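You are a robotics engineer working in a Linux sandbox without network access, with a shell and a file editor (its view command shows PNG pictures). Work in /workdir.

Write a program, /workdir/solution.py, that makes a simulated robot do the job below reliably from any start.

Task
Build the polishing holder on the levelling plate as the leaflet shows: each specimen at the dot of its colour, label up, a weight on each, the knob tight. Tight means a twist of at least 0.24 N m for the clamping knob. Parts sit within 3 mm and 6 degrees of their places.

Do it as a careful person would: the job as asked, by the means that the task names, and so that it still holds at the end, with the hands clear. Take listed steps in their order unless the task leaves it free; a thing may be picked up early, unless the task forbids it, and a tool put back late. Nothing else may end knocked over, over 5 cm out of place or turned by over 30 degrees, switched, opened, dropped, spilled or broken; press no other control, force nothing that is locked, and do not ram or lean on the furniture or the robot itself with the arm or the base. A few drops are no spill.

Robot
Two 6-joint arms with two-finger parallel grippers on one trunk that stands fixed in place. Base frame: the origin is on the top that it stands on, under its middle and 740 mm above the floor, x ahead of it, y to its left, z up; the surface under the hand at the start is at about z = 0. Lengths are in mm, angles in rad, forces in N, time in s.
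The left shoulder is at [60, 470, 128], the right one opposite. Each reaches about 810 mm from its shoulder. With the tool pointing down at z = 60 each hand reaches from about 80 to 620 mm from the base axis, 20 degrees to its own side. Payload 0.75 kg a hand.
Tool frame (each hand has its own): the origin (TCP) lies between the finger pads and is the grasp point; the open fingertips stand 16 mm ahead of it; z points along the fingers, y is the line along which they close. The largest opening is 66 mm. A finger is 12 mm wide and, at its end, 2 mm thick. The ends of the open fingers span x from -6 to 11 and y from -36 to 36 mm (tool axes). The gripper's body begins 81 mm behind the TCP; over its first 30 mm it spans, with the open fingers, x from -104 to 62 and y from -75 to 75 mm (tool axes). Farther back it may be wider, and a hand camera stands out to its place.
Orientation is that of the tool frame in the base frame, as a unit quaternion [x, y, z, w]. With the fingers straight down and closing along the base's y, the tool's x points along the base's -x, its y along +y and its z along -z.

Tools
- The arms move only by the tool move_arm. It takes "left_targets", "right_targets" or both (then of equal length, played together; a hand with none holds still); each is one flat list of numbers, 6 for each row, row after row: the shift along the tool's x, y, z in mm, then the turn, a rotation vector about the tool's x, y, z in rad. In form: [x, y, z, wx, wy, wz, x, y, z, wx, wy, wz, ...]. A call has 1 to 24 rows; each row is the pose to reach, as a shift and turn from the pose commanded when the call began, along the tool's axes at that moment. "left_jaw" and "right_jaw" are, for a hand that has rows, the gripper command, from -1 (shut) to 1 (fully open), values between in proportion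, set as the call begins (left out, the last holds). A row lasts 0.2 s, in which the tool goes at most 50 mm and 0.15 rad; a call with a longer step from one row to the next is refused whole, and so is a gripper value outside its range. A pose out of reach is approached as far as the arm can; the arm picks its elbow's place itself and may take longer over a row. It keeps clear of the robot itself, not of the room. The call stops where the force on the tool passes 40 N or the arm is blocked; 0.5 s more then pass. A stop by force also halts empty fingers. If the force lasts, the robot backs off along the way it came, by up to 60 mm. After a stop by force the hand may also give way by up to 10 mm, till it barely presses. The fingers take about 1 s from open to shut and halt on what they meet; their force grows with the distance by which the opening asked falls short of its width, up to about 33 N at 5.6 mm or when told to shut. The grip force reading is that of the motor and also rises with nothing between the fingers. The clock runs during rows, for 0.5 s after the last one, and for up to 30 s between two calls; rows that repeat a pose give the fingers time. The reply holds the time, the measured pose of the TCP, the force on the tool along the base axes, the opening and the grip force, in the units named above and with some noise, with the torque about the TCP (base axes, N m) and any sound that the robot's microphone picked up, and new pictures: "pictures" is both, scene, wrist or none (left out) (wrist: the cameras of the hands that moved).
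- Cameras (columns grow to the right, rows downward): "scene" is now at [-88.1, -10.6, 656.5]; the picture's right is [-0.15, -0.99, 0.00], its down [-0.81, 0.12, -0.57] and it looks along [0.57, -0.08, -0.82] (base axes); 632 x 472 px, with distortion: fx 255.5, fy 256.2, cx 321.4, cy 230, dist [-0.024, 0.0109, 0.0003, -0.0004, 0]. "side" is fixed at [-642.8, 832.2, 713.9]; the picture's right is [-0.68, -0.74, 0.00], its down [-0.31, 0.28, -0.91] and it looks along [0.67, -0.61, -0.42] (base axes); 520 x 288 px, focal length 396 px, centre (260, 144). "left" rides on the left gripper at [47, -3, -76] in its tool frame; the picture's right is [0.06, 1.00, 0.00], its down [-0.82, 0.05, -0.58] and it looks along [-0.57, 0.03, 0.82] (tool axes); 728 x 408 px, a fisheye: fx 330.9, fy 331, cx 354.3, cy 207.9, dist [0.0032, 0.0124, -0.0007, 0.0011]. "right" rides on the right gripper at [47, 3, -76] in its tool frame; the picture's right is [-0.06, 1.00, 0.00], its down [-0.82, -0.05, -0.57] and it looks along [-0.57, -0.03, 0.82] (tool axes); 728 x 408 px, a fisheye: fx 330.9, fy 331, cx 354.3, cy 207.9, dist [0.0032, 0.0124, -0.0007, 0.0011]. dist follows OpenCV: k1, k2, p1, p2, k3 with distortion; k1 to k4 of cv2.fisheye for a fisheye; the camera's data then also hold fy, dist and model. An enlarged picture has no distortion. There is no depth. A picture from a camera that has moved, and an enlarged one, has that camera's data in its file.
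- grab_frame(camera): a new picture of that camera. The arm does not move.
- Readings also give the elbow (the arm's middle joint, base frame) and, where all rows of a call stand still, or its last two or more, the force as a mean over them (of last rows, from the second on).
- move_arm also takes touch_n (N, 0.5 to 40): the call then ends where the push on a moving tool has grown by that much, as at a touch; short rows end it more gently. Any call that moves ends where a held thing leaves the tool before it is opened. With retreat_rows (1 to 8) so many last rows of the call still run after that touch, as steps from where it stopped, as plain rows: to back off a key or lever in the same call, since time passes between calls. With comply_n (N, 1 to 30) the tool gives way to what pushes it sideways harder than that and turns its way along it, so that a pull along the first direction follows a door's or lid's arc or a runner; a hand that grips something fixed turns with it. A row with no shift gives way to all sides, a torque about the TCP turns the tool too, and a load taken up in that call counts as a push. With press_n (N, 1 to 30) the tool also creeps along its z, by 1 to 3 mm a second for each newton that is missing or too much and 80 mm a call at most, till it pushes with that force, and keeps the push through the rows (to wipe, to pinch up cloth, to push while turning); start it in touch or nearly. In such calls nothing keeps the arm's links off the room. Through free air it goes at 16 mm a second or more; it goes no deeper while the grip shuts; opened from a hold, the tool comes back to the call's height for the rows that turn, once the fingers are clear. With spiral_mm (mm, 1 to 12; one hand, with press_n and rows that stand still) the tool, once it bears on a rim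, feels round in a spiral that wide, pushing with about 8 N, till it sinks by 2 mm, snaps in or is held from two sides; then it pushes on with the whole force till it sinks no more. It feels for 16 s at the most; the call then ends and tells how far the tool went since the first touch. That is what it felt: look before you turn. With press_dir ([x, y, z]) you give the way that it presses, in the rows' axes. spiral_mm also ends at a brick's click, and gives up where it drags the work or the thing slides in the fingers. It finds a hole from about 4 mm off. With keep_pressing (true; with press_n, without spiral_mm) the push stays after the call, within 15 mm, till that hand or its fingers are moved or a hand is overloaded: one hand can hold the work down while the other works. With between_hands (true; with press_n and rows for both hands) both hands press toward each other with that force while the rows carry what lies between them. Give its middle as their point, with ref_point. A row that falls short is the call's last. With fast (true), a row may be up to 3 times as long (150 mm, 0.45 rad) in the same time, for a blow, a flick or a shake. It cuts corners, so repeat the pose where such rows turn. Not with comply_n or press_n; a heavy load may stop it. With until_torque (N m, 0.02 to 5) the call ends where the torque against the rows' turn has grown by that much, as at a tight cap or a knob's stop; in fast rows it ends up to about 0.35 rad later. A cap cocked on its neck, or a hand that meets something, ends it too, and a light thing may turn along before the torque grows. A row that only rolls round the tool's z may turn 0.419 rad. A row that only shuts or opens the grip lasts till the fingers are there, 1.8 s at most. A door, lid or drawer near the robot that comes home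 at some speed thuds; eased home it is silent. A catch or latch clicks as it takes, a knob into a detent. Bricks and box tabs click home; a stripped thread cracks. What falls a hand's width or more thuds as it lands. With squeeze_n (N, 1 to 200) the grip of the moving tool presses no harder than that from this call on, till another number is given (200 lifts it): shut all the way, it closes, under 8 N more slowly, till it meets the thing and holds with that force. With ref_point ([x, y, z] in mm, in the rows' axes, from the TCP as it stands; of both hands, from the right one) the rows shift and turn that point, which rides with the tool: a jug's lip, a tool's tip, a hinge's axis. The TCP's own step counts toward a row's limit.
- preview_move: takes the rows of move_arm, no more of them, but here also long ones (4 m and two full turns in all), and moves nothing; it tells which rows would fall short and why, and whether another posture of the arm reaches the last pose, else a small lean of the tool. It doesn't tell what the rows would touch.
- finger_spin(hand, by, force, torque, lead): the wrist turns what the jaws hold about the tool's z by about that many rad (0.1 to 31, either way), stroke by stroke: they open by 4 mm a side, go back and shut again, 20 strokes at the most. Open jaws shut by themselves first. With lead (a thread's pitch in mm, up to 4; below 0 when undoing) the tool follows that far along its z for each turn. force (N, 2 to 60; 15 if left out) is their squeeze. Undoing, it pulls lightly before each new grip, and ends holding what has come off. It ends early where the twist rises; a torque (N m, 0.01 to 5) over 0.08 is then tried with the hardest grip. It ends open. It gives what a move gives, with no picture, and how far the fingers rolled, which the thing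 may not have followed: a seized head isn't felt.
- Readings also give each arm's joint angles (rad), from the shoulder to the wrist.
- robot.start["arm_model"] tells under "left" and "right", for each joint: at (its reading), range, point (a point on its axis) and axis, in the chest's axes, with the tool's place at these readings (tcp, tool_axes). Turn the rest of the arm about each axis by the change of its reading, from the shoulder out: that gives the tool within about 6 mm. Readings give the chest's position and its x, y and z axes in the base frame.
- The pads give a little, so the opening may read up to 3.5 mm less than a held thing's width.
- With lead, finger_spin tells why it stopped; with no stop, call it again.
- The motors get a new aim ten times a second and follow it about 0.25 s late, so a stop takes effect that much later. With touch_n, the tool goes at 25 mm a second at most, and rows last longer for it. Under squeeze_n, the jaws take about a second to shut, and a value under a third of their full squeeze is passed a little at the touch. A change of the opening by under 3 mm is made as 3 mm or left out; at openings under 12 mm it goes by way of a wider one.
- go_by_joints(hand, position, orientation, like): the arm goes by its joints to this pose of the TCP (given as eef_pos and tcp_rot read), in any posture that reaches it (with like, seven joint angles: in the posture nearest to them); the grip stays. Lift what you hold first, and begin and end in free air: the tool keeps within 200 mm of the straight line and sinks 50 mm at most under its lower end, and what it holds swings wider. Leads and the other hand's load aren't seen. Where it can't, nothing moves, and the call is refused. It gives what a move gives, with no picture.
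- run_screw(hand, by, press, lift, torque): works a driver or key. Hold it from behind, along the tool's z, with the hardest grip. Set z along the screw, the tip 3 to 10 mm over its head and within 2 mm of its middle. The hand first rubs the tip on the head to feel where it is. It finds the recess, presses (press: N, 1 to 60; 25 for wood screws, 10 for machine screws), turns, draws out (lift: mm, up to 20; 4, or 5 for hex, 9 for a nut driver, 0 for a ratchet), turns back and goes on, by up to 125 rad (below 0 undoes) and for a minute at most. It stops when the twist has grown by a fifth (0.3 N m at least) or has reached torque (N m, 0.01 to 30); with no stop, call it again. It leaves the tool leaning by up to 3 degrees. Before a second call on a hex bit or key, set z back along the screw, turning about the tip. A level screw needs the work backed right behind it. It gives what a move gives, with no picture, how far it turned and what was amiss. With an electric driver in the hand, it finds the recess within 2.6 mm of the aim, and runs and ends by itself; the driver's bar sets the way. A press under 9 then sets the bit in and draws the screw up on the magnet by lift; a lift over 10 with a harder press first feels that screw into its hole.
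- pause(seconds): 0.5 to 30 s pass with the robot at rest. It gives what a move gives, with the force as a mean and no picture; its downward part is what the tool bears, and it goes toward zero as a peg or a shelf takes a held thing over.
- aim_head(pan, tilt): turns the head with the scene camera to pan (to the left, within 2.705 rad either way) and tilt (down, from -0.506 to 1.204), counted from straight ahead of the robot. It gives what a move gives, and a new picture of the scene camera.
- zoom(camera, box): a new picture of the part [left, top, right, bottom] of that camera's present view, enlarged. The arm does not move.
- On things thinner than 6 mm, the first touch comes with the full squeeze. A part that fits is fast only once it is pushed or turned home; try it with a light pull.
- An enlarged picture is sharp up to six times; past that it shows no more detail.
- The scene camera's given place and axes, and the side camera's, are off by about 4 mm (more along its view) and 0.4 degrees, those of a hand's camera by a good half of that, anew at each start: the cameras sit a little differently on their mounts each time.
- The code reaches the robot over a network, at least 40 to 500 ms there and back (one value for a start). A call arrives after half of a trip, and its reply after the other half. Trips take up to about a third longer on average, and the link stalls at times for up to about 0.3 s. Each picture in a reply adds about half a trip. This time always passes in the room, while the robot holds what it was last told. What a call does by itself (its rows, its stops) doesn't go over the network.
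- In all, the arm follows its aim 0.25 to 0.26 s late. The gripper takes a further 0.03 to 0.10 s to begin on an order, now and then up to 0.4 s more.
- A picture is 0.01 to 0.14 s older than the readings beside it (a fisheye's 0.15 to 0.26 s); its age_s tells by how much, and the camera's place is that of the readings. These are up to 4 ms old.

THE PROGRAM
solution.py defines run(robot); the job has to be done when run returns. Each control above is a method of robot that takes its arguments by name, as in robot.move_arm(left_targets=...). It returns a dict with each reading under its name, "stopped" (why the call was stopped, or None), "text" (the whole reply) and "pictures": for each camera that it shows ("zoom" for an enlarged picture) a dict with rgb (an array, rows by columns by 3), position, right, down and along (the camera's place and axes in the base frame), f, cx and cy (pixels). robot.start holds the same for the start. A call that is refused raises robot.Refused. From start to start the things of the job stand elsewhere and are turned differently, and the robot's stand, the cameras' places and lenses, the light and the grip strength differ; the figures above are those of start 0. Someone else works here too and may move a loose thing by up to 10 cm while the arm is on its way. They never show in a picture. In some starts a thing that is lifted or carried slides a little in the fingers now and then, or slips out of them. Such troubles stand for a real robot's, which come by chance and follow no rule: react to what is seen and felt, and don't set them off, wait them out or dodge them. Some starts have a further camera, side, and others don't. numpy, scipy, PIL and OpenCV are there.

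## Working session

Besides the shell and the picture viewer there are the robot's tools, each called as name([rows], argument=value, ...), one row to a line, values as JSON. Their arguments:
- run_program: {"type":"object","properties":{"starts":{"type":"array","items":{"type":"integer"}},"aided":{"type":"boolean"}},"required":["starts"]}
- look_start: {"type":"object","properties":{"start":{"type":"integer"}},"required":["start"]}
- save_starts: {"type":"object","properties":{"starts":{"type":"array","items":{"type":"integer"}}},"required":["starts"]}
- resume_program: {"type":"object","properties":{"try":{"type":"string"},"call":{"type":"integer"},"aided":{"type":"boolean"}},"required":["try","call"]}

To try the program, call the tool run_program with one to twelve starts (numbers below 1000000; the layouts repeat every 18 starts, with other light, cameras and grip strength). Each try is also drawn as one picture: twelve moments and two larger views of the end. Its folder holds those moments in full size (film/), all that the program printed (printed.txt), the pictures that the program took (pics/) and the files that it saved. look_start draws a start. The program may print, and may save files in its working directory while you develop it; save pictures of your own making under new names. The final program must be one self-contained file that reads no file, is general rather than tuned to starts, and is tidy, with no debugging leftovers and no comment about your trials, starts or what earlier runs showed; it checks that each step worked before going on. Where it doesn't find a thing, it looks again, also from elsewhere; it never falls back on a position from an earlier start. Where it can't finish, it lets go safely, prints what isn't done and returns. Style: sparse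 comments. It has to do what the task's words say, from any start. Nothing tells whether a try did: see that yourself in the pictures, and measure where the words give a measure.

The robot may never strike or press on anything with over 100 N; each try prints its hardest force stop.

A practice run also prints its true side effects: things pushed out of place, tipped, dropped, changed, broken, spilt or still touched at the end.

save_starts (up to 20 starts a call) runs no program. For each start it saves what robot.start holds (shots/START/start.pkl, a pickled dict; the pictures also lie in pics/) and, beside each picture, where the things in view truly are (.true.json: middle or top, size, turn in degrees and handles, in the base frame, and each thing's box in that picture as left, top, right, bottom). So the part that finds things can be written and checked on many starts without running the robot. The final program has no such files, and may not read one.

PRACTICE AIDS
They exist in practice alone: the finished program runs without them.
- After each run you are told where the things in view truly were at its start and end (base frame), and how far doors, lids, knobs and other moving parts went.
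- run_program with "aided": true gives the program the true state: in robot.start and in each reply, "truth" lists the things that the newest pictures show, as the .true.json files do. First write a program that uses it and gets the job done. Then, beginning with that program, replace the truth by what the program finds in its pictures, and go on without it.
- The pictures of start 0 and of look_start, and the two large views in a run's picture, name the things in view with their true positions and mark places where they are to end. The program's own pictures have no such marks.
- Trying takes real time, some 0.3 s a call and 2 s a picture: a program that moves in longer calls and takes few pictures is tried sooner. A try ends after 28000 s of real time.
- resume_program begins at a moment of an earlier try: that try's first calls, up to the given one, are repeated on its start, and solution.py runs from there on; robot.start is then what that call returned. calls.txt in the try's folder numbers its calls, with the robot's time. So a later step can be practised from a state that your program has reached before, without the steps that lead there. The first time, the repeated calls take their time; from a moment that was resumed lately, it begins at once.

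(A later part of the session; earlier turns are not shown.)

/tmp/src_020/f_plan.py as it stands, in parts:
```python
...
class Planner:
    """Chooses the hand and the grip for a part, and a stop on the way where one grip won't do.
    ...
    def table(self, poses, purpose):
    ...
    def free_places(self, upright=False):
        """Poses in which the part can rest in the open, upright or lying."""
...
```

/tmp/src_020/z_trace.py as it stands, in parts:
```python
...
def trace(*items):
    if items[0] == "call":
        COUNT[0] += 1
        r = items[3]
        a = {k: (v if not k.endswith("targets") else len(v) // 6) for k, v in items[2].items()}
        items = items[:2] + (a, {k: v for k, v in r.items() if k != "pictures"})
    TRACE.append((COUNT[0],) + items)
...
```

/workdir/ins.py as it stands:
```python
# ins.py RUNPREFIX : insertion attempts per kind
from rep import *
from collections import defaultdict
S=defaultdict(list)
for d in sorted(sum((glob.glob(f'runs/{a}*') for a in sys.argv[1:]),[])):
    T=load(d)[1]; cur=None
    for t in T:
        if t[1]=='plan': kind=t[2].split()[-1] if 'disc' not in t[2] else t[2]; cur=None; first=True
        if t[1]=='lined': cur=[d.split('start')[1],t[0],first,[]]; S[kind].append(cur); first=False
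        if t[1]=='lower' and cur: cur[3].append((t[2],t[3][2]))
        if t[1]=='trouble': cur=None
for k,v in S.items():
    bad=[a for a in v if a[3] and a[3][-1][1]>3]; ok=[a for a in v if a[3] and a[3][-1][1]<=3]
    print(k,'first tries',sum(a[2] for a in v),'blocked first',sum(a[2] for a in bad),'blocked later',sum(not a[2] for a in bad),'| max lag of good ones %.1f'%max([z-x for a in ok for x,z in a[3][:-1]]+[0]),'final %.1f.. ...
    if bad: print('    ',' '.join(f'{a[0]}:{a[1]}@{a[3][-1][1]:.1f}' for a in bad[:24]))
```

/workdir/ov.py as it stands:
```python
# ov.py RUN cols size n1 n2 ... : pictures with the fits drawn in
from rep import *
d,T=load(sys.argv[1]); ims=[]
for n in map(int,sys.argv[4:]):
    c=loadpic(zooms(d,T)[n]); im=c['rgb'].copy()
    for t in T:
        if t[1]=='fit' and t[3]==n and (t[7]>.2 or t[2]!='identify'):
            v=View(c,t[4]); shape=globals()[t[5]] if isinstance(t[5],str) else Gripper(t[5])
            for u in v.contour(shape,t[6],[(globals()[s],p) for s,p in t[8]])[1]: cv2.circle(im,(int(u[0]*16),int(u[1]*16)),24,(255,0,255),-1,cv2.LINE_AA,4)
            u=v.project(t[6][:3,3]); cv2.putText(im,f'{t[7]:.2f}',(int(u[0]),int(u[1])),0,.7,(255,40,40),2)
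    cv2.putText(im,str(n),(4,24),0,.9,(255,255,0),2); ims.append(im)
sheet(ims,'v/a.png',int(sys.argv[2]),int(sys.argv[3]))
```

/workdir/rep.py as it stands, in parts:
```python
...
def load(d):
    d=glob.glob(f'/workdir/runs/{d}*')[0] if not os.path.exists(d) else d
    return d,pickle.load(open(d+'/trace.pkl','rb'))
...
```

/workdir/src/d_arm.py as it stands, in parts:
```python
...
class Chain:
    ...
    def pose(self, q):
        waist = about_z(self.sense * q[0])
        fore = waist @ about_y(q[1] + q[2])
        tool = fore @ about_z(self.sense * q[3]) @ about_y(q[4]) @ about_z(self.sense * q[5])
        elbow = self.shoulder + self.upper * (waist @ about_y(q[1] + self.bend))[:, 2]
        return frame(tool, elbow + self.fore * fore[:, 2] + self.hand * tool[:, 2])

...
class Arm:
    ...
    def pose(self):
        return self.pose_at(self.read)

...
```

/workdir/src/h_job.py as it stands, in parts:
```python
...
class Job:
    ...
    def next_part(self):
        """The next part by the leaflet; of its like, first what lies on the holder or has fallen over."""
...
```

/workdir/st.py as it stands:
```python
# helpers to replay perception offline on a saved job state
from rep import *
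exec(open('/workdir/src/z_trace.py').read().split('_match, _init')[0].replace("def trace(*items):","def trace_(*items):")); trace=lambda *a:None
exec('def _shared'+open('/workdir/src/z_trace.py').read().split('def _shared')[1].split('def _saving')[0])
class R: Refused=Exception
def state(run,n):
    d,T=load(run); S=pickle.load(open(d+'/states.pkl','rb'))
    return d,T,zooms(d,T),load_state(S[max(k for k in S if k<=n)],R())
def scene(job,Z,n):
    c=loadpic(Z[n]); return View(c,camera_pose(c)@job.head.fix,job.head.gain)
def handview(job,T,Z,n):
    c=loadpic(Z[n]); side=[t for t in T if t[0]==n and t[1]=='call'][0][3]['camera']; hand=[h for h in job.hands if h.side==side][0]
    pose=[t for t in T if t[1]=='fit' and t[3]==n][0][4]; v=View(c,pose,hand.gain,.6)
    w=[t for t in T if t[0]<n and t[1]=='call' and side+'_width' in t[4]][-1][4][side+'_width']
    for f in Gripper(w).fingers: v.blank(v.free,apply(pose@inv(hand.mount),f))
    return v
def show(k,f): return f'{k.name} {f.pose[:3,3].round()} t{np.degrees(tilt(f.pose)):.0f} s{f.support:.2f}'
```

run_program(starts=[3,8,42,46,48,49,51,47])

```text
start 3: the program ran to its end; ended at 901 s after 498 calls; force stops 0; side effects: none; picture: runs/022_start3/film.png
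truly, at the start (base frame, mm): specimen disc middle [213.0, 145.0, 20.0], turned 167.0 degrees; guide disc middle [494.0, 270.0, 18.0], turned 147.0 degrees; spacer ring middle [230.0, 295.0, 14.0], turned 163.0 degrees; green specimen middle [263.0, -282.0, 20.0], turned 92.0 degrees; load weight middle [320.0, -220.0, 32.0], turned -90.0 degrees; black specimen middle [177.0, -190.0, 20.0], turned -58.0 degrees; load weight middle [320.0, -290.0, 32.0], turned -90.0 degrees; yellow specimen middle [209.0, -340.0, 20.0], turned -17.0 degrees; load weight middle [311.0, -431.0, 31.0], turned 16.0 degrees; red specimen middle [261.0, -404.0, 20.0], turned -143.0 degrees; load weight middle [460.0, -247.0, 31.0], turned 159.0 degrees; blue specimen middle [189.0, -271.0, 20.0], turned 12.0 degrees; load weight middle [380.0, -290.0, 32.0], turned -90.0 degrees; white specimen middle [258.0, -220.0, 20.0], turned -90.0 degrees; load weight middle [460.0, -355.0, 31.0], turned -127.0 degrees; clamping knob middle [339.0, 181.0, 17.0], turned -78.0 degrees
truly, at the end (base frame, mm): specimen disc middle [270.0, -60.0, 32.0], turned 149.0 degrees; guide disc middle [270.0, -60.0, 67.0], turned 90.0 degrees; spacer ring middle [270.0, -60.0, 50.0], turned -32.0 degrees; green specimen middle [269.0, -116.0, 32.0], turned 104.0 degrees; load weight middle [221.0, -32.0, 67.0], turned -92.0 degrees; black specimen middle [318.0, -89.0, 32.0], turned -37.0 degrees; load weight middle [319.0, -32.0, 67.0], turned 18.0 degrees; yellow specimen middle [319.0, -32.0, 32.0], turned 94.0 degrees; load weight middle [269.0, -4.0, 67.0], turned -51.0 degrees; red specimen middle [270.0, -3.0, 32.0], turned 160.0 degrees; load weight middle [269.0, -116.0, 67.0], turned -162.0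 degrees; blue specimen middle [222.0, -32.0, 32.0], turned -12.0 degrees; load weight middle [317.0, -89.0, 67.0], turned -50.0 degrees; white specimen middle [221.0, -87.0, 32.0], turned -65.0 degrees; load weight middle [221.0, -87.0, 67.0], turned -65.0 degrees; clamping knob middle [270.0, -60.0, 87.0], turned -155.0 degrees
Trouble: the right arm stopped: stopped in row 7 (right hand): the held thing left the tool; the commanded pose is now the measured one
The holder is built.

start 8: the program ran to its end; ended at 950 s after 535 calls; force stops 0; side effects: none; picture: runs/022_start8/film.png
truly, at the start (base frame, mm): specimen disc middle [253.0, 245.0, 20.0], turned -90.0 degrees; guide disc middle [403.0, 338.0, 19.0], turned -90.0 degrees; spacer ring middle [109.0, 287.0, 6.0], turned -122.0 degrees; green specimen middle [258.0, -190.0, 20.0], turned -90.0 degrees; load weight middle [320.0, -120.0, 32.0], turned -90.0 degrees; black specimen middle [144.0, -161.0, 12.0], turned -85.0 degrees; load weight middle [320.0, -190.0, 32.0], turned -90.0 degrees; yellow specimen middle [45.0, -247.0, 12.0], turned -47.0 degrees; load weight middle [320.0, -260.0, 32.0], turned -90.0 degrees; red specimen middle [287.0, -311.0, 20.0], turned -66.0 degrees; load weight middle [434.0, -121.0, 31.0], turned -135.0 degrees; blue specimen middle [203.0, -235.0, 20.0], turned -141.0 degrees; load weight middle [400.0, -209.0, 32.0], turned -72.0 degrees; white specimen middle [258.0, -120.0, 20.0], turned -90.0 degrees; load weight middle [400.0, -351.0, 23.0], turned 176.0 degrees; clamping knob middle [285.0, 375.0, 17.0], turned -90.0 degrees
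truly, at the end (base frame, mm): specimen disc middle [270.0, 40.0, 32.0], turned -90.0 degrees; guide disc middle [270.0, 40.0, 67.0], turned 150.0 degrees; spacer ring middle [270.0, 40.0, 50.0], turned -110.0 degrees; green specimen middle [270.0, -16.0, 32.0], turned -86.0 degrees; load weight middle [270.0, 96.0, 67.0], turned 63.0 degrees; black specimen middle [318.0, 13.0, 32.0], turned -60.0 degrees; load weight middle [221.0, 68.0, 67.0], turned -88.0 degrees; yellow specimen middle [319.0, 69.0, 32.0], turned 57.0 degrees; load weight middle [270.0, -16.0, 67.0], turned -73.0 degrees; red specimen middle [270.0, 97.0, 32.0], turned 151.0 degrees; load weight middle [221.0, 11.0, 67.0], turned -108.0 degrees; blue specimen middle [221.0, 69.0, 32.0], turned -134.0 degrees; load weight middle [319.0, 68.0, 67.0], turned 16.0 degrees; white specimen middle [222.0, 12.0, 32.0], turned -68.0 degrees; load weight middle [319.0, 12.0, 67.0], turned -129.0 degrees; clamping knob middle [270.0, 40.0, 87.0], turned -141.0 degrees
Trouble: the left arm stopped: stopped in row 5 (left hand): the held thing left the tool; the commanded pose is now the measured one
Trouble: the holder is not where it was
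Trouble: the holder is not where it was
The holder is built.

start 42: the program ran to its end; ended at 906 s after 536 calls; force stops 0; side effects: none; picture: runs/022_start42/film.png
truly, at the start (base frame, mm): specimen disc middle [253.0, 195.0, 20.0], turned -90.0 degrees; guide disc middle [461.0, 348.0, 19.0], turned -49.0 degrees; spacer ring middle [53.0, 158.0, 6.0], turned -97.0 degrees; green specimen middle [226.0, -288.0, 20.0], turned -32.0 degrees; load weight middle [316.0, -134.0, 31.0], turned 65.0 degrees; black specimen middle [111.0, -38.0, 12.0], turned -43.0 degrees; load weight middle [320.0, -240.0, 32.0], turned -90.0 degrees; yellow specimen middle [178.0, -350.0, 20.0], turned -118.0 degrees; load weight middle [340.0, -371.0, 31.0], turned 98.0 degrees; red specimen middle [276.0, -360.0, 20.0], turned -56.0 degrees; load weight middle [458.0, -164.0, 31.0], turned -53.0 degrees; blue specimen middle [122.0, -286.0, 12.0], turned -102.0 degrees; load weight middle [437.0, -277.0, 31.0], turned -161.0 degrees; white specimen middle [266.0, -172.0, 20.0], turned 86.0 degrees; load weight middle [407.0, -342.0, 31.0], turned 70.0 degrees; clamping knob middle [244.0, 334.0, 17.0], turned 66.0 degrees
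truly, at the end (base frame, mm): specimen disc middle [270.0, -10.0, 32.0], turned -90.0 degrees; guide disc middle [270.0, -10.0, 67.0], turned -90.0 degrees; spacer ring middle [270.0, -10.0, 50.0], turned -76.0 degrees; green specimen middle [270.0, -66.0, 32.0], turned -15.0 degrees; load weight middle [270.0, 47.0, 67.0], turned -77.0 degrees; black specimen middle [319.0, -38.0, 32.0], turned 22.0 degrees; load weight middle [319.0, 19.0, 67.0], turned 57.0 degrees; yellow specimen middle [319.0, 18.0, 32.0], turned 176.0 degrees; load weight middle [269.0, -66.0, 67.0], turned 131.0 degrees; red specimen middle [271.0, 47.0, 32.0], turned -158.0 degrees; load weight middle [319.0, -38.0, 67.0], turned 168.0 degrees; blue specimen middle [222.0, 19.0, 32.0], turned -153.0 degrees; load weight middle [221.0, -38.0, 67.0], turned -116.0 degrees; white specimen middle [222.0, -38.0, 32.0], turned 108.0 degrees; load weight middle [221.0, 19.0, 67.0], turned 98.0 degrees; clamping knob middle [270.0, -10.0, 87.0], turned 22.0 degrees
Trouble: the right arm stopped: stopped in row 8 (right hand): the held thing left the tool; the commanded pose is now the measured one
Trouble: the right arm stopped: stopped in row 6 (right hand): the held thing left the tool; the commanded pose is now the measured one
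The holder is built.

start 46: the program ran to its end; ended at 814 s after 454 calls; force stops 0; side effects: none; picture: runs/022_start46/film.png
truly, at the start (base frame, mm): specimen disc middle [253.0, 95.0, 20.0], turned -90.0 degrees; guide disc middle [459.0, 187.0, 19.0], turned 94.0 degrees; spacer ring middle [335.0, 280.0, 11.0], turned -98.0 degrees; green specimen middle [258.0, -340.0, 20.0], turned -90.0 degrees; load weight middle [280.0, -293.0, 20.0], turned 143.0 degrees; black specimen middle [41.0, -133.0, 12.0], turned -146.0 degrees; load weight middle [320.0, -340.0, 32.0], turned -90.0 degrees; yellow specimen middle [13.0, -284.0, 12.0], turned 163.0 degrees; load weight middle [294.0, -393.0, 31.0], turned 48.0 degrees; red specimen middle [276.0, -463.0, 20.0], turned -55.0 degrees; load weight middle [408.0, -213.0, 31.0], turned 71.0 degrees; blue specimen middle [190.0, -290.0, 20.0], turned 98.0 degrees; load weight middle [380.0, -340.0, 32.0], turned -90.0 degrees; white specimen middle [252.0, -269.0, 20.0], turned -91.0 degrees; load weight middle [422.0, -405.0, 31.0], turned 109.0 degrees; clamping knob middle [261.0, 257.0, 17.0], turned -44.0 degrees
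truly, at the end (base frame, mm): specimen disc middle [270.0, -110.0, 32.0], turned -89.0 degrees; guide disc middle [270.0, -110.0, 67.0], turned 90.0 degrees; spacer ring middle [270.0, -110.0, 50.0], turned 125.0 degrees; green specimen middle [271.0, -166.0, 32.0], turned -72.0 degrees; load weight middle [270.0, -165.0, 67.0], turned -170.0 degrees; black specimen middle [320.0, -137.0, 32.0], turned -109.0 degrees; load weight middle [319.0, -82.0, 67.0], turned 15.0 degrees; yellow specimen middle [319.0, -81.0, 32.0], turned -156.0 degrees; load weight middle [271.0, -54.0, 67.0], turned -6.0 degrees; red specimen middle [269.0, -53.0, 32.0], turned -124.0 degrees; load weight middle [222.0, -137.0, 67.0], turned 82.0 degrees; blue specimen middle [221.0, -82.0, 32.0], turned 74.0 degrees; load weight middle [318.0, -138.0, 67.0], turned -33.0 degrees; white specimen middle [222.0, -138.0, 32.0], turned -17.0 degrees; load weight middle [222.0, -82.0, 67.0], turned 143.0 degrees; clamping knob middle [270.0, -110.0, 87.0], turned -114.0 degrees
Trouble: no way to take the clamping knob
The holder is built.

start 48: the program ran to its end; ended at 1129 s after 831 calls; force stops 0; side effects: none; picture: runs/022_start48/film.png
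truly, at the start (base frame, mm): specimen disc middle [253.0, 195.0, 20.0], turned -90.0 degrees; guide disc middle [403.0, 288.0, 19.0], turned -90.0 degrees; spacer ring middle [6.0, 266.0, 6.0], turned -121.0 degrees; green specimen middle [219.0, -245.0, 20.0], turned 52.0 degrees; load weight middle [320.0, -170.0, 32.0], turned -90.0 degrees; black specimen middle [122.0, -115.0, 12.0], turned -69.0 degrees; load weight middle [320.0, -240.0, 32.0], turned -90.0 degrees; yellow specimen middle [47.0, -271.0, 12.0], turned -173.0 degrees; load weight middle [286.0, -356.0, 31.0], turned 168.0 degrees; red specimen middle [216.0, -336.0, 20.0], turned -72.0 degrees; load weight middle [498.0, -161.0, 12.0], turned -158.0 degrees; blue specimen middle [36.0, -81.0, 12.0], turned 100.0 degrees; load weight middle [380.0, -240.0, 32.0], turned -90.0 degrees; white specimen middle [202.0, -174.0, 20.0], turned 152.0 degrees; load weight middle [380.0, -310.0, 32.0], turned -90.0 degrees; clamping knob middle [283.0, 367.0, 17.0], turned -148.0 degrees
truly, at the end (base frame, mm): specimen disc middle [270.0, -10.0, 32.0], turned -90.0 degrees; guide disc middle [270.0, -9.0, 67.0], turned -150.0 degrees; spacer ring middle [270.0, -9.0, 50.0], turned -77.0 degrees; green specimen middle [270.0, -66.0, 32.0], turned 63.0 degrees; load weight middle [319.0, 19.0, 67.0], turned 61.0 degrees; black specimen middle [319.0, -37.0, 32.0], turned -54.0 degrees; load weight middle [318.0, -38.0, 67.0], turned -63.0 degrees; yellow specimen middle [319.0, 19.0, 32.0], turned -79.0 degrees; load weight middle [221.0, 19.0, 67.0], turned -177.0 degrees; red specimen middle [270.0, 46.0, 32.0], turned 154.0 degrees; load weight middle [498.0, -161.0, 12.0], turned -158.0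 degrees; blue specimen middle [222.0, 19.0, 32.0], turned 116.0 degrees; load weight middle [269.0, -65.0, 67.0], turned -71.0 degrees; white specimen middle [222.0, -37.0, 32.0], turned -178.0 degrees; load weight middle [221.0, -37.0, 67.0], turned -39.0 degrees; clamping knob middle [270.0, -10.0, 87.0], turned 169.0 degrees
Trouble: no way to take the load weight
Trouble: no way to take the load weight
Trouble: no way to take the load weight
Trouble: no way to take the load weight
Trouble: no way to take the load weight
Trouble: the load weight is not where it was
Trouble: the right arm stopped: out of reach
Trouble: the right arm stopped: out of reach
Trouble: the right arm stopped: out of reach
Not done: load weight not in place

start 49: the program ran to its end; ended at 870 s after 512 calls; force stops 0; side effects: none; picture: runs/022_start49/film.png
truly, at the start (base frame, mm): specimen disc middle [253.0, 195.0, 20.0], turned -90.0 degrees; guide disc middle [470.0, 328.0, 19.0], turned -82.0 degrees; spacer ring middle [94.0, 192.0, 6.0], turned -91.0 degrees; green specimen middle [258.0, -240.0, 20.0], turned -90.0 degrees; load weight middle [320.0, -170.0, 32.0], turned -90.0 degrees; black specimen middle [41.0, -115.0, 12.0], turned -70.0 degrees; load weight middle [320.0, -240.0, 32.0], turned -90.0 degrees; yellow specimen middle [236.0, -361.0, 20.0], turned 169.0 degrees; load weight middle [314.0, -352.0, 31.0], turned -178.0 degrees; red specimen middle [258.0, -310.0, 20.0], turned -90.0 degrees; load weight middle [371.0, -85.0, 31.0], turned 173.0 degrees; blue specimen middle [48.0, -309.0, 12.0], turned 94.0 degrees; load weight middle [380.0, -240.0, 32.0], turned -90.0 degrees; white specimen middle [258.0, -170.0,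 20.0], turned -90.0 degrees; load weight middle [512.0, -314.0, 12.0], turned -46.0 degrees; clamping knob middle [325.0, 382.0, 13.0], turned -126.0 degrees
truly, at the end (base frame, mm): specimen disc middle [270.0, -9.0, 32.0], turned -90.0 degrees; guide disc middle [270.0, -10.0, 67.0], turned -150.0 degrees; spacer ring middle [270.0, -10.0, 50.0], turned -66.0 degrees; green specimen middle [270.0, -66.0, 32.0], turned -67.0 degrees; load weight middle [319.0, 18.0, 67.0], turned 50.0 degrees; black specimen middle [319.0, -37.0, 32.0], turned -27.0 degrees; load weight middle [222.0, 19.0, 67.0], turned -95.0 degrees; yellow specimen middle [318.0, 18.0, 32.0], turned -80.0 degrees; load weight middle [222.0, -37.0, 67.0], turned -145.0 degrees; red specimen middle [270.0, 47.0, 32.0], turned 169.0 degrees; load weight middle [270.0, 46.0, 67.0], turned -34.0 degrees; blue specimen middle [221.0, 18.0, 32.0], turned 18.0 degrees; load weight middle [319.0, -38.0, 67.0], turned -55.0 degrees; white specimen middle [221.0, -38.0, 32.0], turned -63.0 degrees; load weight middle [269.0, -66.0, 67.0], turned 146.0 degrees; clamping knob middle [270.0, -10.0, 87.0], turned 78.0 degrees
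The holder is built.

start 51: the program ran to its end; ended at 1110 s after 563 calls; force stops 0; side effects: none; picture: runs/022_start51/film.png
truly, at the start (base frame, mm): specimen disc middle [253.0, 195.0, 20.0], turned -90.0 degrees; guide disc middle [461.0, 364.0, 19.0], turned -112.0 degrees; spacer ring middle [93.0, 147.0, 6.0], turned -21.0 degrees; green specimen middle [216.0, -241.0, 20.0], turned 54.0 degrees; load weight middle [344.0, -96.0, 33.0], turned 15.0 degrees; black specimen middle [66.0, -56.0, 12.0], turned 174.0 degrees; load weight middle [320.0, -240.0, 32.0], turned -90.0 degrees; yellow specimen middle [99.0, -291.0, 12.0], turned -73.0 degrees; load weight middle [320.0, -310.0, 32.0], turned -90.0 degrees; red specimen middle [189.0, -342.0, 20.0], turned 9.0 degrees; load weight middle [472.0, -137.0, 20.0], turned -23.0 degrees; blue specimen middle [55.0, -165.0, 12.0], turned -175.0 degrees; load weight middle [380.0, -240.0, 32.0], turned -90.0 degrees; white specimen middle [258.0, -170.0, 20.0], turned -90.0 degrees; load weight middle [380.0, -310.0, 32.0], turned -90.0 degrees; clamping knob middle [296.0, 349.0, 17.0], turned 67.0 degrees
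truly, at the end (base frame, mm): specimen disc middle [270.0, -9.0, 32.0], turned -90.0 degrees; guide disc middle [270.0, -9.0, 67.0], turned -150.0 degrees; spacer ring middle [270.0, -9.0, 50.0], turned 0.0 degrees; green specimen middle [270.0, -65.0, 32.0], turned 67.0 degrees; load weight middle [221.0, 19.0, 67.0], turned 153.0 degrees; black specimen middle [318.0, -37.0, 32.0], turned -15.0 degrees; load weight middle [318.0, 19.0, 67.0], turned 53.0 degrees; yellow specimen middle [319.0, 19.0, 32.0], turned -56.0 degrees; load weight middle [222.0, -38.0, 67.0], turned -44.0 degrees; red specimen middle [269.0, 47.0, 32.0], turned -118.0 degrees; load weight middle [270.0, 47.0, 67.0], turned 88.0 degrees; blue specimen middle [221.0, 19.0, 32.0], turned 114.0 degrees; load weight middle [318.0, -37.0, 67.0], turned -47.0 degrees; white specimen middle [221.0, -38.0, 32.0], turned -54.0 degrees; load weight middle [270.0, -65.0, 67.0], turned -49.0 degrees; clamping knob middle [270.0, -9.0, 87.0], turned 30.0 degrees
Trouble: the right arm stopped: stopped in row 7 (right hand): the held thing left the tool; the commanded pose is now the measured one
Trouble: the holder is not where it was
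The holder is built.

start 47: the program ran to its end; ended at 921 s after 473 calls; force stops 0; side effects: none; picture: runs/022_start47/film.png
truly, at the start (base frame, mm): specimen disc middle [253.0, 195.0, 20.0], turned -90.0 degrees; guide disc middle [438.0, 362.0, 19.0], turned -1.0 degrees; spacer ring middle [5.0, 140.0, 6.0], turned -19.0 degrees; green specimen middle [258.0, -240.0, 20.0], turned -90.0 degrees; load weight middle [320.0, -170.0, 32.0], turned -90.0 degrees; black specimen middle [151.0, -153.0, 16.0], turned 10.0 degrees; load weight middle [320.0, -240.0, 32.0], turned -90.0 degrees; yellow specimen middle [27.0, -282.0, 12.0], turned -153.0 degrees; load weight middle [303.0, -345.0, 31.0], turned 156.0 degrees; red specimen middle [258.0, -310.0, 20.0], turned -90.0 degrees; load weight middle [406.0, -180.0, 31.0], turned -122.0 degrees; blue specimen middle [62.0, -215.0, 12.0], turned -51.0 degrees; load weight middle [415.0, -256.0, 31.0], turned -48.0 degrees; white specimen middle [222.0, -181.0, 20.0], turned 25.0 degrees; load weight middle [348.0, -350.0, 31.0], turned 70.0 degrees; clamping knob middle [269.0, 342.0, 17.0], turned -67.0 degrees
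truly, at the end (base frame, mm): specimen disc middle [270.0, -10.0, 32.0], turned -89.0 degrees; guide disc middle [270.0, -10.0, 67.0], turned -30.0 degrees; spacer ring middle [269.0, -10.0, 50.0], turned -14.0 degrees; green specimen middle [271.0, -65.0, 32.0], turned -77.0 degrees; load weight middle [269.0, 46.0, 67.0], turned 155.0 degrees; black specimen middle [319.0, -36.0, 32.0], turned -49.0 degrees; load weight middle [221.0, 18.0, 67.0], turned -92.0 degrees; yellow specimen middle [318.0, 20.0, 32.0], turned -93.0 degrees; load weight middle [270.0, -66.0, 67.0], turned -164.0 degrees; red specimen middle [268.0, 46.0, 32.0], turned -132.0 degrees; load weight middle [318.0, 19.0, 67.0], turned 36.0 degrees; blue specimen middle [220.0, 18.0, 32.0], turned -95.0 degrees; load weight middle [318.0, -38.0, 67.0], turned 2.0 degrees; white specimen middle [222.0, -39.0, 32.0], turned 47.0 degrees; load weight middle [221.0, -37.0, 67.0], turned 122.0 degrees; clamping knob middle [270.0, -10.0, 87.0], turned -101.0 degrees
The holder is built.
```

```bash
cd /workdir && export OMP_NUM_THREADS=1; python3 ins.py 022; for s in 8 51 46 48 42 3; do echo == $s; python3 rep.py 022_start$s trouble plate | cut -c1-120; done
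```

```text
specimen disc first tries 8 blocked first 0 blocked later 0 | max lag of good ones 4.7 final -1.4..1.3
specimen first tries 48 blocked first 1 blocked later 0 | max lag of good ones 3.7 final -1.6..1.1
     8:151@7.5
ring first tries 8 blocked first 0 blocked later 0 | max lag of good ones 2.2 final -0.5..2.7
guide disc first tries 8 blocked first 0 blocked later 0 | max lag of good ones 2.1 final -1.7..-0.2
knob first tries 8 blocked first 1 blocked later 3 | max lag of good ones 2.7 final 0.5..1.0
     49:263@5.7 49:267@5.8 49:278@5.1 49:289@5.0
weight first tries 47 blocked first 3 blocked later 0 | max lag of good ones 5.2 final -1.9..2.2
     48:448@17.7 51:502@18.8 8:493@21.7
== 8
240 TROUBLE Failed('the left arm stopped: stopped in row 5 (left hand): the held thing left the tool; the commanded pose
246 plate [array([-0.1 ,  0.17,  0.  ]), np.float64(0.13580886900093847)]
256 TROUBLE Failed('the holder is not where it was')
260 plate [array([ 0., -0.,  0.]), np.float64(0.000452648769961872)]
270 TROUBLE Failed('the holder is not where it was')
274 plate [array([0.08, 0.  , 0.  ]), np.float64(-0.13567680047516095)]
== 51
112 TROUBLE Failed('the right arm stopped: stopped in row 7 (right hand): the held thing left the tool; the commanded po
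118 plate [array([-0.05,  0.06,  0.  ]), np.float64(0.0004242367056458418)]
421 TROUBLE Failed('the holder is not where it was')
427 plate [array([-0.16,  0.61,  0.  ]), np.float64(-0.0032310701456877977)]
== 46
232 TROUBLE Failed('no way to take the clamping knob')
234 plate [array([-0.02, -0.06,  0.  ]), np.float64(-0.0006977296914812969)]
== 48
334 TROUBLE Failed('no way to take the load weight')
339 plate [array([0.06, 0.44, 0.  ]), np.float64(-7.800180862160833e-05)]
466 TROUBLE Failed('no way to take the load weight')
470 plate [array([0.06, 0.4 , 0.  ]), np.float64(7.643907448207088e-05)]
479 TROUBLE Failed('no way to take the load weight')
483 plate [array([ 0.04,  0.43, -0.  ]), np.float64(0.0002066215550818873)]
521 TROUBLE Failed('no way to take the load weight')
525 plate [array([0.03, 0.44, 0.  ]), np.float64(0.0006311199351282104)]
565 TROUBLE Failed('no way to take the load weight')
569 plate [array([0.05, 0.41, 0.  ]), np.float64(0.00028664978591319557)]
622 TROUBLE Failed('the load weight is not where it was')
626 plate [array([-0.04,  0.48,  0.  ]), np.float64(0.0016412240490575325)]
691 TROUBLE Failed('the right arm stopped: out of reach')
695 plate [array([0.04, 0.42, 0.  ]), np.float64(0.0002705136621279358)]
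760 TROUBLE Failed('the right arm stopped: out of reach')
764 plate [array([0.04, 0.41, 0.  ]), np.float64(0.00020178057909026048)]
829 TROUBLE Failed('the right arm stopped: out of reach')
== 42
90 TROUBLE Failed('the right arm stopped: stopped in row 8 (right hand): the held thing left the tool; the commanded pos
96 plate [array([-0.1 ,  0.03,  0.  ]), np.float64(0.0004315875941445224)]
111 TROUBLE Failed('the right arm stopped: stopped in row 6 (right hand): the held thing left the tool; the commanded po
117 plate [array([-0.1 ,  0.03,  0.  ]), np.float64(0.00029509944684080747)]
== 3
459 TROUBLE Failed('the right arm stopped: stopped in row 7 (right hand): the held thing left the tool; the commanded po
466 plate [array([-0.23, -0.17,  0.  ]), np.float64(-2.7851767058884036e-05)]
```

```bash
cd /workdir && export OMP_NUM_THREADS=1; python3 rep.py 022_start8 236 275 @find_plate @sight sight trouble plan| cut -c1-130 | awk 'NR%1==0' | grep -v " s0\.[012]" | head -40; python3 rep.py 022_start51 410 428 @sight @measure_hold sight trouble plan lined lower check take| cut -c1-150; python3 rep.py 022_start46 215 260 plan trouble survey @identify | grep -v "WEIGHT" | cut -c1-200;  python3 rep.py 022_start49 255 300 | cut -c1-150
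```

```text
240 TROUBLE Failed('the left arm stopped: stopped in row 5 (left hand): the held thing left the tool; the commanded pose is now th
245 fit find_plate #245 PLATE [252.3  42.2  48.9] t0.2 s0.35
245 fit find_plate #245 PLATE [254.2  42.5  44.6] t0.2 s0.33
245 fit find_plate #245 PLATE [273.3  44.5  24.9] t0.2 s0.39
245 fit find_plate #245 PLATE [274.8  45.   21.9] t0.4 s0.38
245 fit find_plate #245 PLATE [277.1  45.7  15.8] t0.2 s0.36
246 fit find_plate #246 PLATE [275.3  45.7  19.9] t0.2 s0.40
256 TROUBLE Failed('the holder is not where it was')
259 fit find_plate #259 PLATE [252.3  42.2  48.9] t0.2 s0.35
259 fit find_plate #259 PLATE [254.4  42.5  43.8] t0.1 s0.33
259 fit find_plate #259 PLATE [273.2  44.5  25. ] t0.2 s0.39
259 fit find_plate #259 PLATE [274.9  45.   21.7] t0.4 s0.39
259 fit find_plate #259 PLATE [277.2  45.8  15.5] t0.3 s0.36
260 fit find_plate #260 PLATE [275.3  45.7  19.9] t0.2 s0.40
270 TROUBLE Failed('the holder is not where it was')
273 fit find_plate #273 PLATE [252.3  42.4  48.9] t0.2 s0.35
273 fit find_plate #273 PLATE [253.9  42.3  45.5] t0.3 s0.34
273 fit find_plate #273 PLATE [273.2  44.5  25.2] t0.2 s0.38
273 fit find_plate #273 PLATE [274.8  45.   22.1] t0.4 s0.39
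273 fit find_plate #273 PLATE [277.1  45.8  15.7] t0.3 s0.34
274 fit find_plate #274 PLATE [275.4  45.7  19.9] t0.0 s0.70
410 PLAN load weight right lean 36 cost 3.3/2.4 final True
414 take [-0.3 -0.2  0. ]
419 fit measure_hold #419 WEIGHT [309.5 -31.5 127.6] t1.0 s0.91
419 fit sight #419 GUIDE [264.   -5.5  68.4] t0.3 s0.44
419 sight [ 0.1 -1.1 -1.5][ 0.3 -0.1 -0.2] s0.44 hold [-3.8 -0.3 19.2] ax [ 0.59  0.01 -0.81]
421 fit measure_hold #421 WEIGHT [313.6 -35.2  91.3] t0.1 s0.91
421 fit sight #421 GUIDE [261.2  -6.2  61.6] t0.1 s0.22
421 TROUBLE Failed('the holder is not where it was')
232 TROUBLE Failed('no way to take the clamping knob')
236 fit identify #236 KNOB [ 203.3 -105.8   40.8] t90.1 s0.21
236 fit identify #236 KNOB [197.8 -92.9  38.4] t117.4 s0.32
237 fit identify #237 KNOB [ 202.6 -105.3   41. ] t90.1 s0.16
237 fit identify #237 KNOB [ 197.6 -104.7   38.1] t60.3 s0.21
238 fit identify #238 KNOB [253.7 263.6  17.4] t0.2 s0.76
239 fit identify #239 KNOB [ 203.5 -108.4   41.2] t90.1 s0.14
239 fit identify #239 KNOB [ 198.8 -106.4   38.6] t125.9 s0.20
240 fit identify #240 KNOB [ 196.2 -106.5   38.2] t90.0 s0.20
240 fit identify #240 KNOB [ 192.  -113.6   35. ] t64.1 s0.50
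241 fit identify #241 KNOB [254.1 263.8  17.2] t0.3 s0.79
241 survey cla[254, 264, 0] loa[402, -206, 1] loa[373, -333, 0] loa[415, -398, 1] loa[313, -333, 0] loa[287, -386, 1] loa[273, -285, 90]
243 fit identify #243 KNOB [252.2 262.7  19.8] t0.5 s0.77
243 PLAN clamping knob left lean 0 cost 5.3/0.0 final False
245 fit identify #245 KNOB [252.9 263.8  17.5] t0.3 s0.78
245 PLAN clamping knob left lean 0 cost 5.2/0.0 final False
256 PLAN clamping knob right lean 0 cost 0.4/0.3 final True
259 fit identify #259 KNOB [189.7  68.8  16.7] t0.6 s0.82
259 PLAN clamping knob right lean 0 cost 0.3/0.2 final True
257 sight [-0.8 0.4 1.8][ 0.  0.2 -0. ] s0.70 hold [ 0.2  0.1 11.2] ax [-0.01  0.   -1.  ]
259 sight [ 0.1 -0.1 0.2][ 0. -0. -0.] s0.76 hold [ 0.1  0.1 11.3] ax [-0.01 -0.   -1.  ]
263 lined [-0.2 -0.4  9.3] 0.2
264 lower 2 [-0.2 -0.3  5.6]
265 lower -2 [ 0.4 -1.8  5.7]
267 sight [0.1 0.1 0.1][ 0. 0. -0.] s0.75 hold [ 0.1  0.1 11.4] ax [-0.01  0.   -1.  ]
267 lined [ 0.1 -0.5 11.4] 0.3
268 lower 2 [ 0.2 -0.8  5.9]
269 lower -2 [ 0.8 -2.3  5.8]
271 sight [ 0. -0.4 -0.8][-0.1 -0. -0. ] s0.76 hold [-0.   0.1 11.5] ax [-0.01  0.   -1.  ]
278 lined [ 0.3  0.4 12.6] 0.2
279 lower 2 [ 0.8 -0.7  4.8]
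280 lower -2 [ 0.8 -1.3  5.1]
282 sight [0.1 0.3 0.1][0. 0. 0.] s0.75 hold [ 0.1  0.1 11.4] ax [-0.01  0.   -1.  ]
289 lined [ 0.2  0.  11.7] 0.4
290 lower 2 [ 0.3 -0.8  4.9]
291 lower -2 [ 0.8 -1.2  5. ]
293 sight [-0.1 -0.  0.6][ 0. -0. 0.] s0.75 hold [-0.   0.1 11.5] ax [-0.01  0.   -1.  ]
297 lined [-0.  -0.4 11.4] 0.1
298 lower 2 [-0.5 -0.2  3.4]
299 lower -2 [-1.2 -0.6  0.6]
300 lower -2 [-1.2 -0.6  0.5]
```

```bash
cd /workdir && export OMP_NUM_THREADS=1; python3 rep.py 022_start46 0 30 survey | cut -c1-420; python3 rep.py 022_start48 330 700 survey trouble plan | cut -c1-200 | tail -32; python3 - <<'E'
import pickle
T=pickle.load(open('/workdir/runs/022_start48/trace.pkl','rb'))
print([t[3] for t in T if t[1]=='trouble'][6][-900:])
print([t[4]['text'] for t in T if t[1]=='call' and t[0]==691][0][:400])
E
python3 ov.py 022_start51 2 450 419 421
```

```text
19 survey spe[246, 101, 0] gre[250, -333, 1] bla[34, -127, 1] yel[7, -277, 1] red[268, -455, 1] blu[183, -283, 1] whi[245, -262, 0] spa[328, 287, 20] gui[452, 194, 0] cla[254, 264, 0] loa[402, -206, 1] loa[415, -398, 1] loa[373, -333, 0] loa[313, -333, 0] loa[287, -386, 1] loa[273, -286, 90]
334 TROUBLE Failed('no way to take the load weight')
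346 survey loa[387, -307, 0] loa[387, -238, 0] loa[327, -237, 0] loa[292, -352, 1] loa[328, -167, 0] loa[504, -159, 90]
346 PLAN load weight right lean 0 cost 0.0/0.0 final True
348 PLAN load weight right lean 0 cost 0.0/0.0 final True
370 PLAN load weight right lean 0 cost 0.0/0.0 final True
372 PLAN load weight right lean 0 cost 0.0/0.0 final True
389 PLAN load weight right lean 0 cost 0.0/0.0 final True
391 PLAN load weight right lean 0 cost 0.0/0.0 final True
411 PLAN load weight right lean 0 cost 0.1/0.1 final True
413 PLAN load weight right lean 0 cost 0.0/0.0 final True
431 PLAN load weight right lean 12 cost 0.4/0.1 final True
433 PLAN load weight right lean 12 cost 0.4/0.1 final True
464 PLAN load weight right lean 110 cost 25.2/17.1 final False
466 TROUBLE Failed('no way to take the load weight')
477 survey loa[505, -158, 91]
479 TROUBLE Failed('no way to take the load weight')
498 survey loaNone
512 survey loaNone
521 TROUBLE Failed('no way to take the load weight')
540 survey loaNone
554 survey loaNone
563 PLAN load weight right lean 110 cost 20.4/12.2 final False
565 TROUBLE Failed('no way to take the load weight')
584 survey loaNone
598 survey loaNone
618 PLAN load weight left lean 90 cost 10.4/2.8 final False
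620 PLAN load weight left lean 90 cost 8.3/0.7 final False
622 TROUBLE Failed('the load weight is not where it was')
641 survey loaNone
655 survey loaNone
691 TROUBLE Failed('the right arm stopped: out of reach')
 File "solution.py", line 1318, in travel
    self.follow(eased(path, [max(norm(s[:3]) / 36, norm(s[3:]) / 0.125) for s in steps]), **options)
    ~~~~~~~~~~~^^^^^^^^^^^^^^^^^^^^^^^^^^^^^^^^^^^^^^^^^^^^^^^^^^^^^^^^^^^^^^^^^^^^^^^^^^^^^^^^^^^^^
  File "solution.py", line 705, in follow
    self.send([self.chain.pose(q) for q in commands + commands[-1:]], **options)
    ~~~~~~~~~^^^^^^^^^^^^^^^^^^^^^^^^^^^^^^^^^^^^^^^^^^^^^^^^^^^^^^^^^^^^^^^^^^^
  File "solution.py", line 695, in send
    self.play([inv(self.command) @ pose for pose in poses[first:first + 24]], **options)
    ~~~~~~~~~^^^^^^^^^^^^^^^^^^^^^^^^^^^^^^^^^^^^^^^^^^^^^^^^^^^^^^^^^^^^^^^^^^^^^^^^^^^
  File "solution.py", line 1252, in play
    done = super().play(rows, **options)
  File "solution.py", line 660, in play
    raise Failed(f"the {self.side} arm stopped: {stop}")
<run_path>.Failed: the right arm stopped: out of reach

clock: 997.6
left_eef_pos: [291.6, 470.9, 298.5]
left_tcp_rot: [0.002, 1.0, 0.024, -0.017]
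left_wrist_force: [-2.0, 0.0, -1.2]
left_torque: [-0.03, -0.06, -0.03]
left_width: 65.9
left_grip_force: 0.0
left_joint angles: [0.037, -0.372, 0.0, 1.71, -0.049, 1.838, 0.019]
left_elbow: [7.0, 472.0, 429.0]
right_eef_pos: [68.5, -440.9, 176.1]
right_tcp_rot: [-0.495, 0.869, -0.021, 0.008]
right_wrist_force
```

View /workdir/v/a.png

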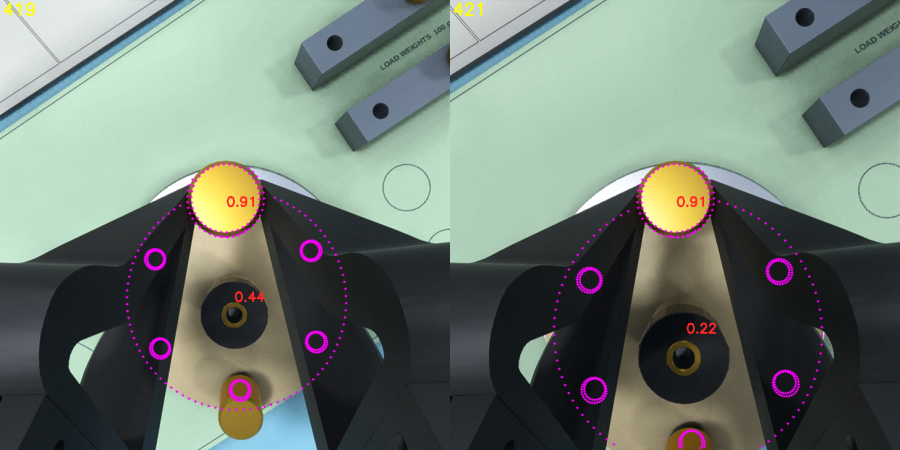

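```bash
cd /workdir && export OMP_NUM_THREADS=1; python3 rep.py 022_start46 222 233 all | grep -v follow | cut -c1-150 | tail -12; cat > k4.py <<'E'
from st import *
for run,n in (('022_start46',231),('022_start46',241),('022_start48',477)):
    d,T,Z,job=state(run,n); b=job.bench; part=job.next_part(); print(part.kind.name,part.pose[:3,3],part.pose[:3,2])
    if 'weight' in part.kind.name:
        print('leaflet',[(l[0].half,l[1][:3,3]) for l in b.leaflet])
        part.pose=[t for t in T if t[1]=='survey' and t[0]==477][0][2][0][1]; print(part.pose[:3,3],part.pose[:3,2])
    P=Planner(job.hands,b,part); f=lambda t:[(w[0].side[0],w[1],round(float(c[0]),1)) for w,c in t.items()]
    print(' goal',f(P.goal)); print(' take',f(P.table([part.pose],'take'))); print(' free',[p[:2,3].tolist() for p in P.free_places()][::8 if 'weight' in part.kind.name else 1])
E
python3 k4.py; python3 ov.py 022_start48 3 400 465 475 476
```

```text
233 fit find_plate #233 PLATE [ 260.9 -103.6   24.2] t0.0 s0.33
233 fit find_plate #233 PLATE [ 262.7 -104.    20. ] t0.0 s0.34
233 fit find_plate #233 PLATE [ 264.4 -104.5   16.2] t0.1 s0.34
233 fit find_plate #233 PLATE [262.2 -98.4   1.4] t0.1 s0.26
233 fit find_plate #233 PLATE [ 264.5 -100.6   -6.1] t0.1 s0.23
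233 fit find_plate #233 PLATE [ 268.3 -107.3  -17.5] t0.1 s0.24
233 fit find_plate #233 PLATE [ 280.7 -107.7  -23.3] t0.2 s0.24
233 fit find_plate #233 PLATE [ 284.3 -108.9  -31.9] t0.2 s0.26
233 fit find_plate #233 PLATE [ 272.5 -115.4  -46.1] t0.0 s0.17
233 fit find_plate #233 PLATE [ 319.3 -105.9  -31.8] t0.1 s0.22
233 fit find_plate #233 PLATE [ 323.5 -109.3  -40.8] t0.0 s0.19
233 fit find_plate #233 PLATE [ 302.9 -127.6  -59.7] t0.1 s0.20
guide disc [452.39 194.18  19.53] [-0.01 -0.    1.  ]
 goal [('l', -36, 0.9), ('l', -36, 1.1), ('l', -36, 1.0), ('l', -24, 0.6), ('l', -24, 0.5), ('l', -24, 0.6), ('l', 24, 1.4), ('l', 24, 0.9), ('l', 36, 1.1), ('l', 36, 2.5), ('l', 36, 1.1), ('r', -36, 1.1), ('r', -36, 1.1), ('r', -36, 1.1), ('r', -24, 0.5), ('r', -24, 0.6), ('r', -24, 0.5), ('r', -12, 0.3), ('r', -12, 0.2), ('r', -12, 0.2), ('r', 0, 0.2), ('r', 0, 0.2), ('r', 0, 0.2), ('r', 12, 0.2), ('r', 12, 0.2), ('r', 12, 0.2), ('r', 24, 0.5), ('r', 24, 0.5), ('r', 24, 0.5), ('r', 36, 1.0), ('r', 36, 1.0), ('r', 36, 1.0)]
 take [('l', -36, 1.0), ('l', -36, 1.0), ('l', -36, 1.0), ('l', -24, 0.5), ('l', -24, 0.5), ('l', -24, 0.5), ('l', -12, 0.3), ('l', -12, 0.3), ('l', -12, 0.2), ('l', 0, 0.2), ('l', 0, 0.2), ('l', 0, 0.1), ('l', 12, 0.2), ('l', 12, 0.2), ('l', 12, 0.2), ('l', 24, 0.5), ('l', 24, 0.5), ('l', 24, 0.5), ('l', 36, 1.0), ('l', 36, 0.9), ('l', 36, 1.0)]
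 free [[330.0, 110.0]]
clamping knob [254.15 263.86  17.05] [0.01 0.   1.  ]
 goal [('r', 0, 0.1)]
 take [('l', -52, 6.3), ('l', -44, 5.4), ('l', -36, 4.1), ('l', -24, 2.0), ('l', -12, 0.3), ('l', 0, 0.1), ('l', 12, 0.1), ('l', 24, 0.4), ('l', 36, 0.8), ('l', 44, 1.2), ('r', -52, 10.1)]
 free [[410.0, -10.0], [190.0, 70.0], [310.0, 70.0], [410.0, 130.0], [250.0, 170.0], [350.0, 230.0]]
load weight [ 504.61 -158.37   12.25] [ 0.43 -0.9  -0.01]
leaflet [(array([ 15.  , 229.87, 350.  ]), array([534.11,  34.15,  -6.79]))]
[ 504.61 -158.37   12.25] [ 0.43 -0.9  -0.01]
 goal [('l', -52, 1.7), ('l', -44, 1.3), ('l', -36, 0.9), ('l', -24, 0.3), ('l', -12, 0.1), ('l', 0, 0.0), ('l', 12, 0.1), ('l', 24, 0.4), ('l', 36, 0.9), ('l', 44, 1.9), ('l', 52, 2.1), ('r', -52, 4.2), ('r', -44, 1.6), ('r', -36, 1.1), ('r', -24, 0.8), ('r', -12, 1.3), ('r', 12, 0.3), ('r', 24, 0.5), ('r', 36, 0.9), ('r', 44, 3.3), ('r', 52, 8.4)]
 take [('r', -110, 17.6), ('r', 110, 17.2)]
 free [[130.0, -110.0], [130.0, 110.0], [410.0, 130.0], [250.0, 170.0], [210.0, -190.0], [350.0, 230.0]]Traceback (most recent call last):
  File "/workdir/ov.py", line 5, in <module>
    c=loadpic(zooms(d,T)[n]); im=c['rgb'].copy()
              ~~~~~~~~~~^^^
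KeyError: 465
```

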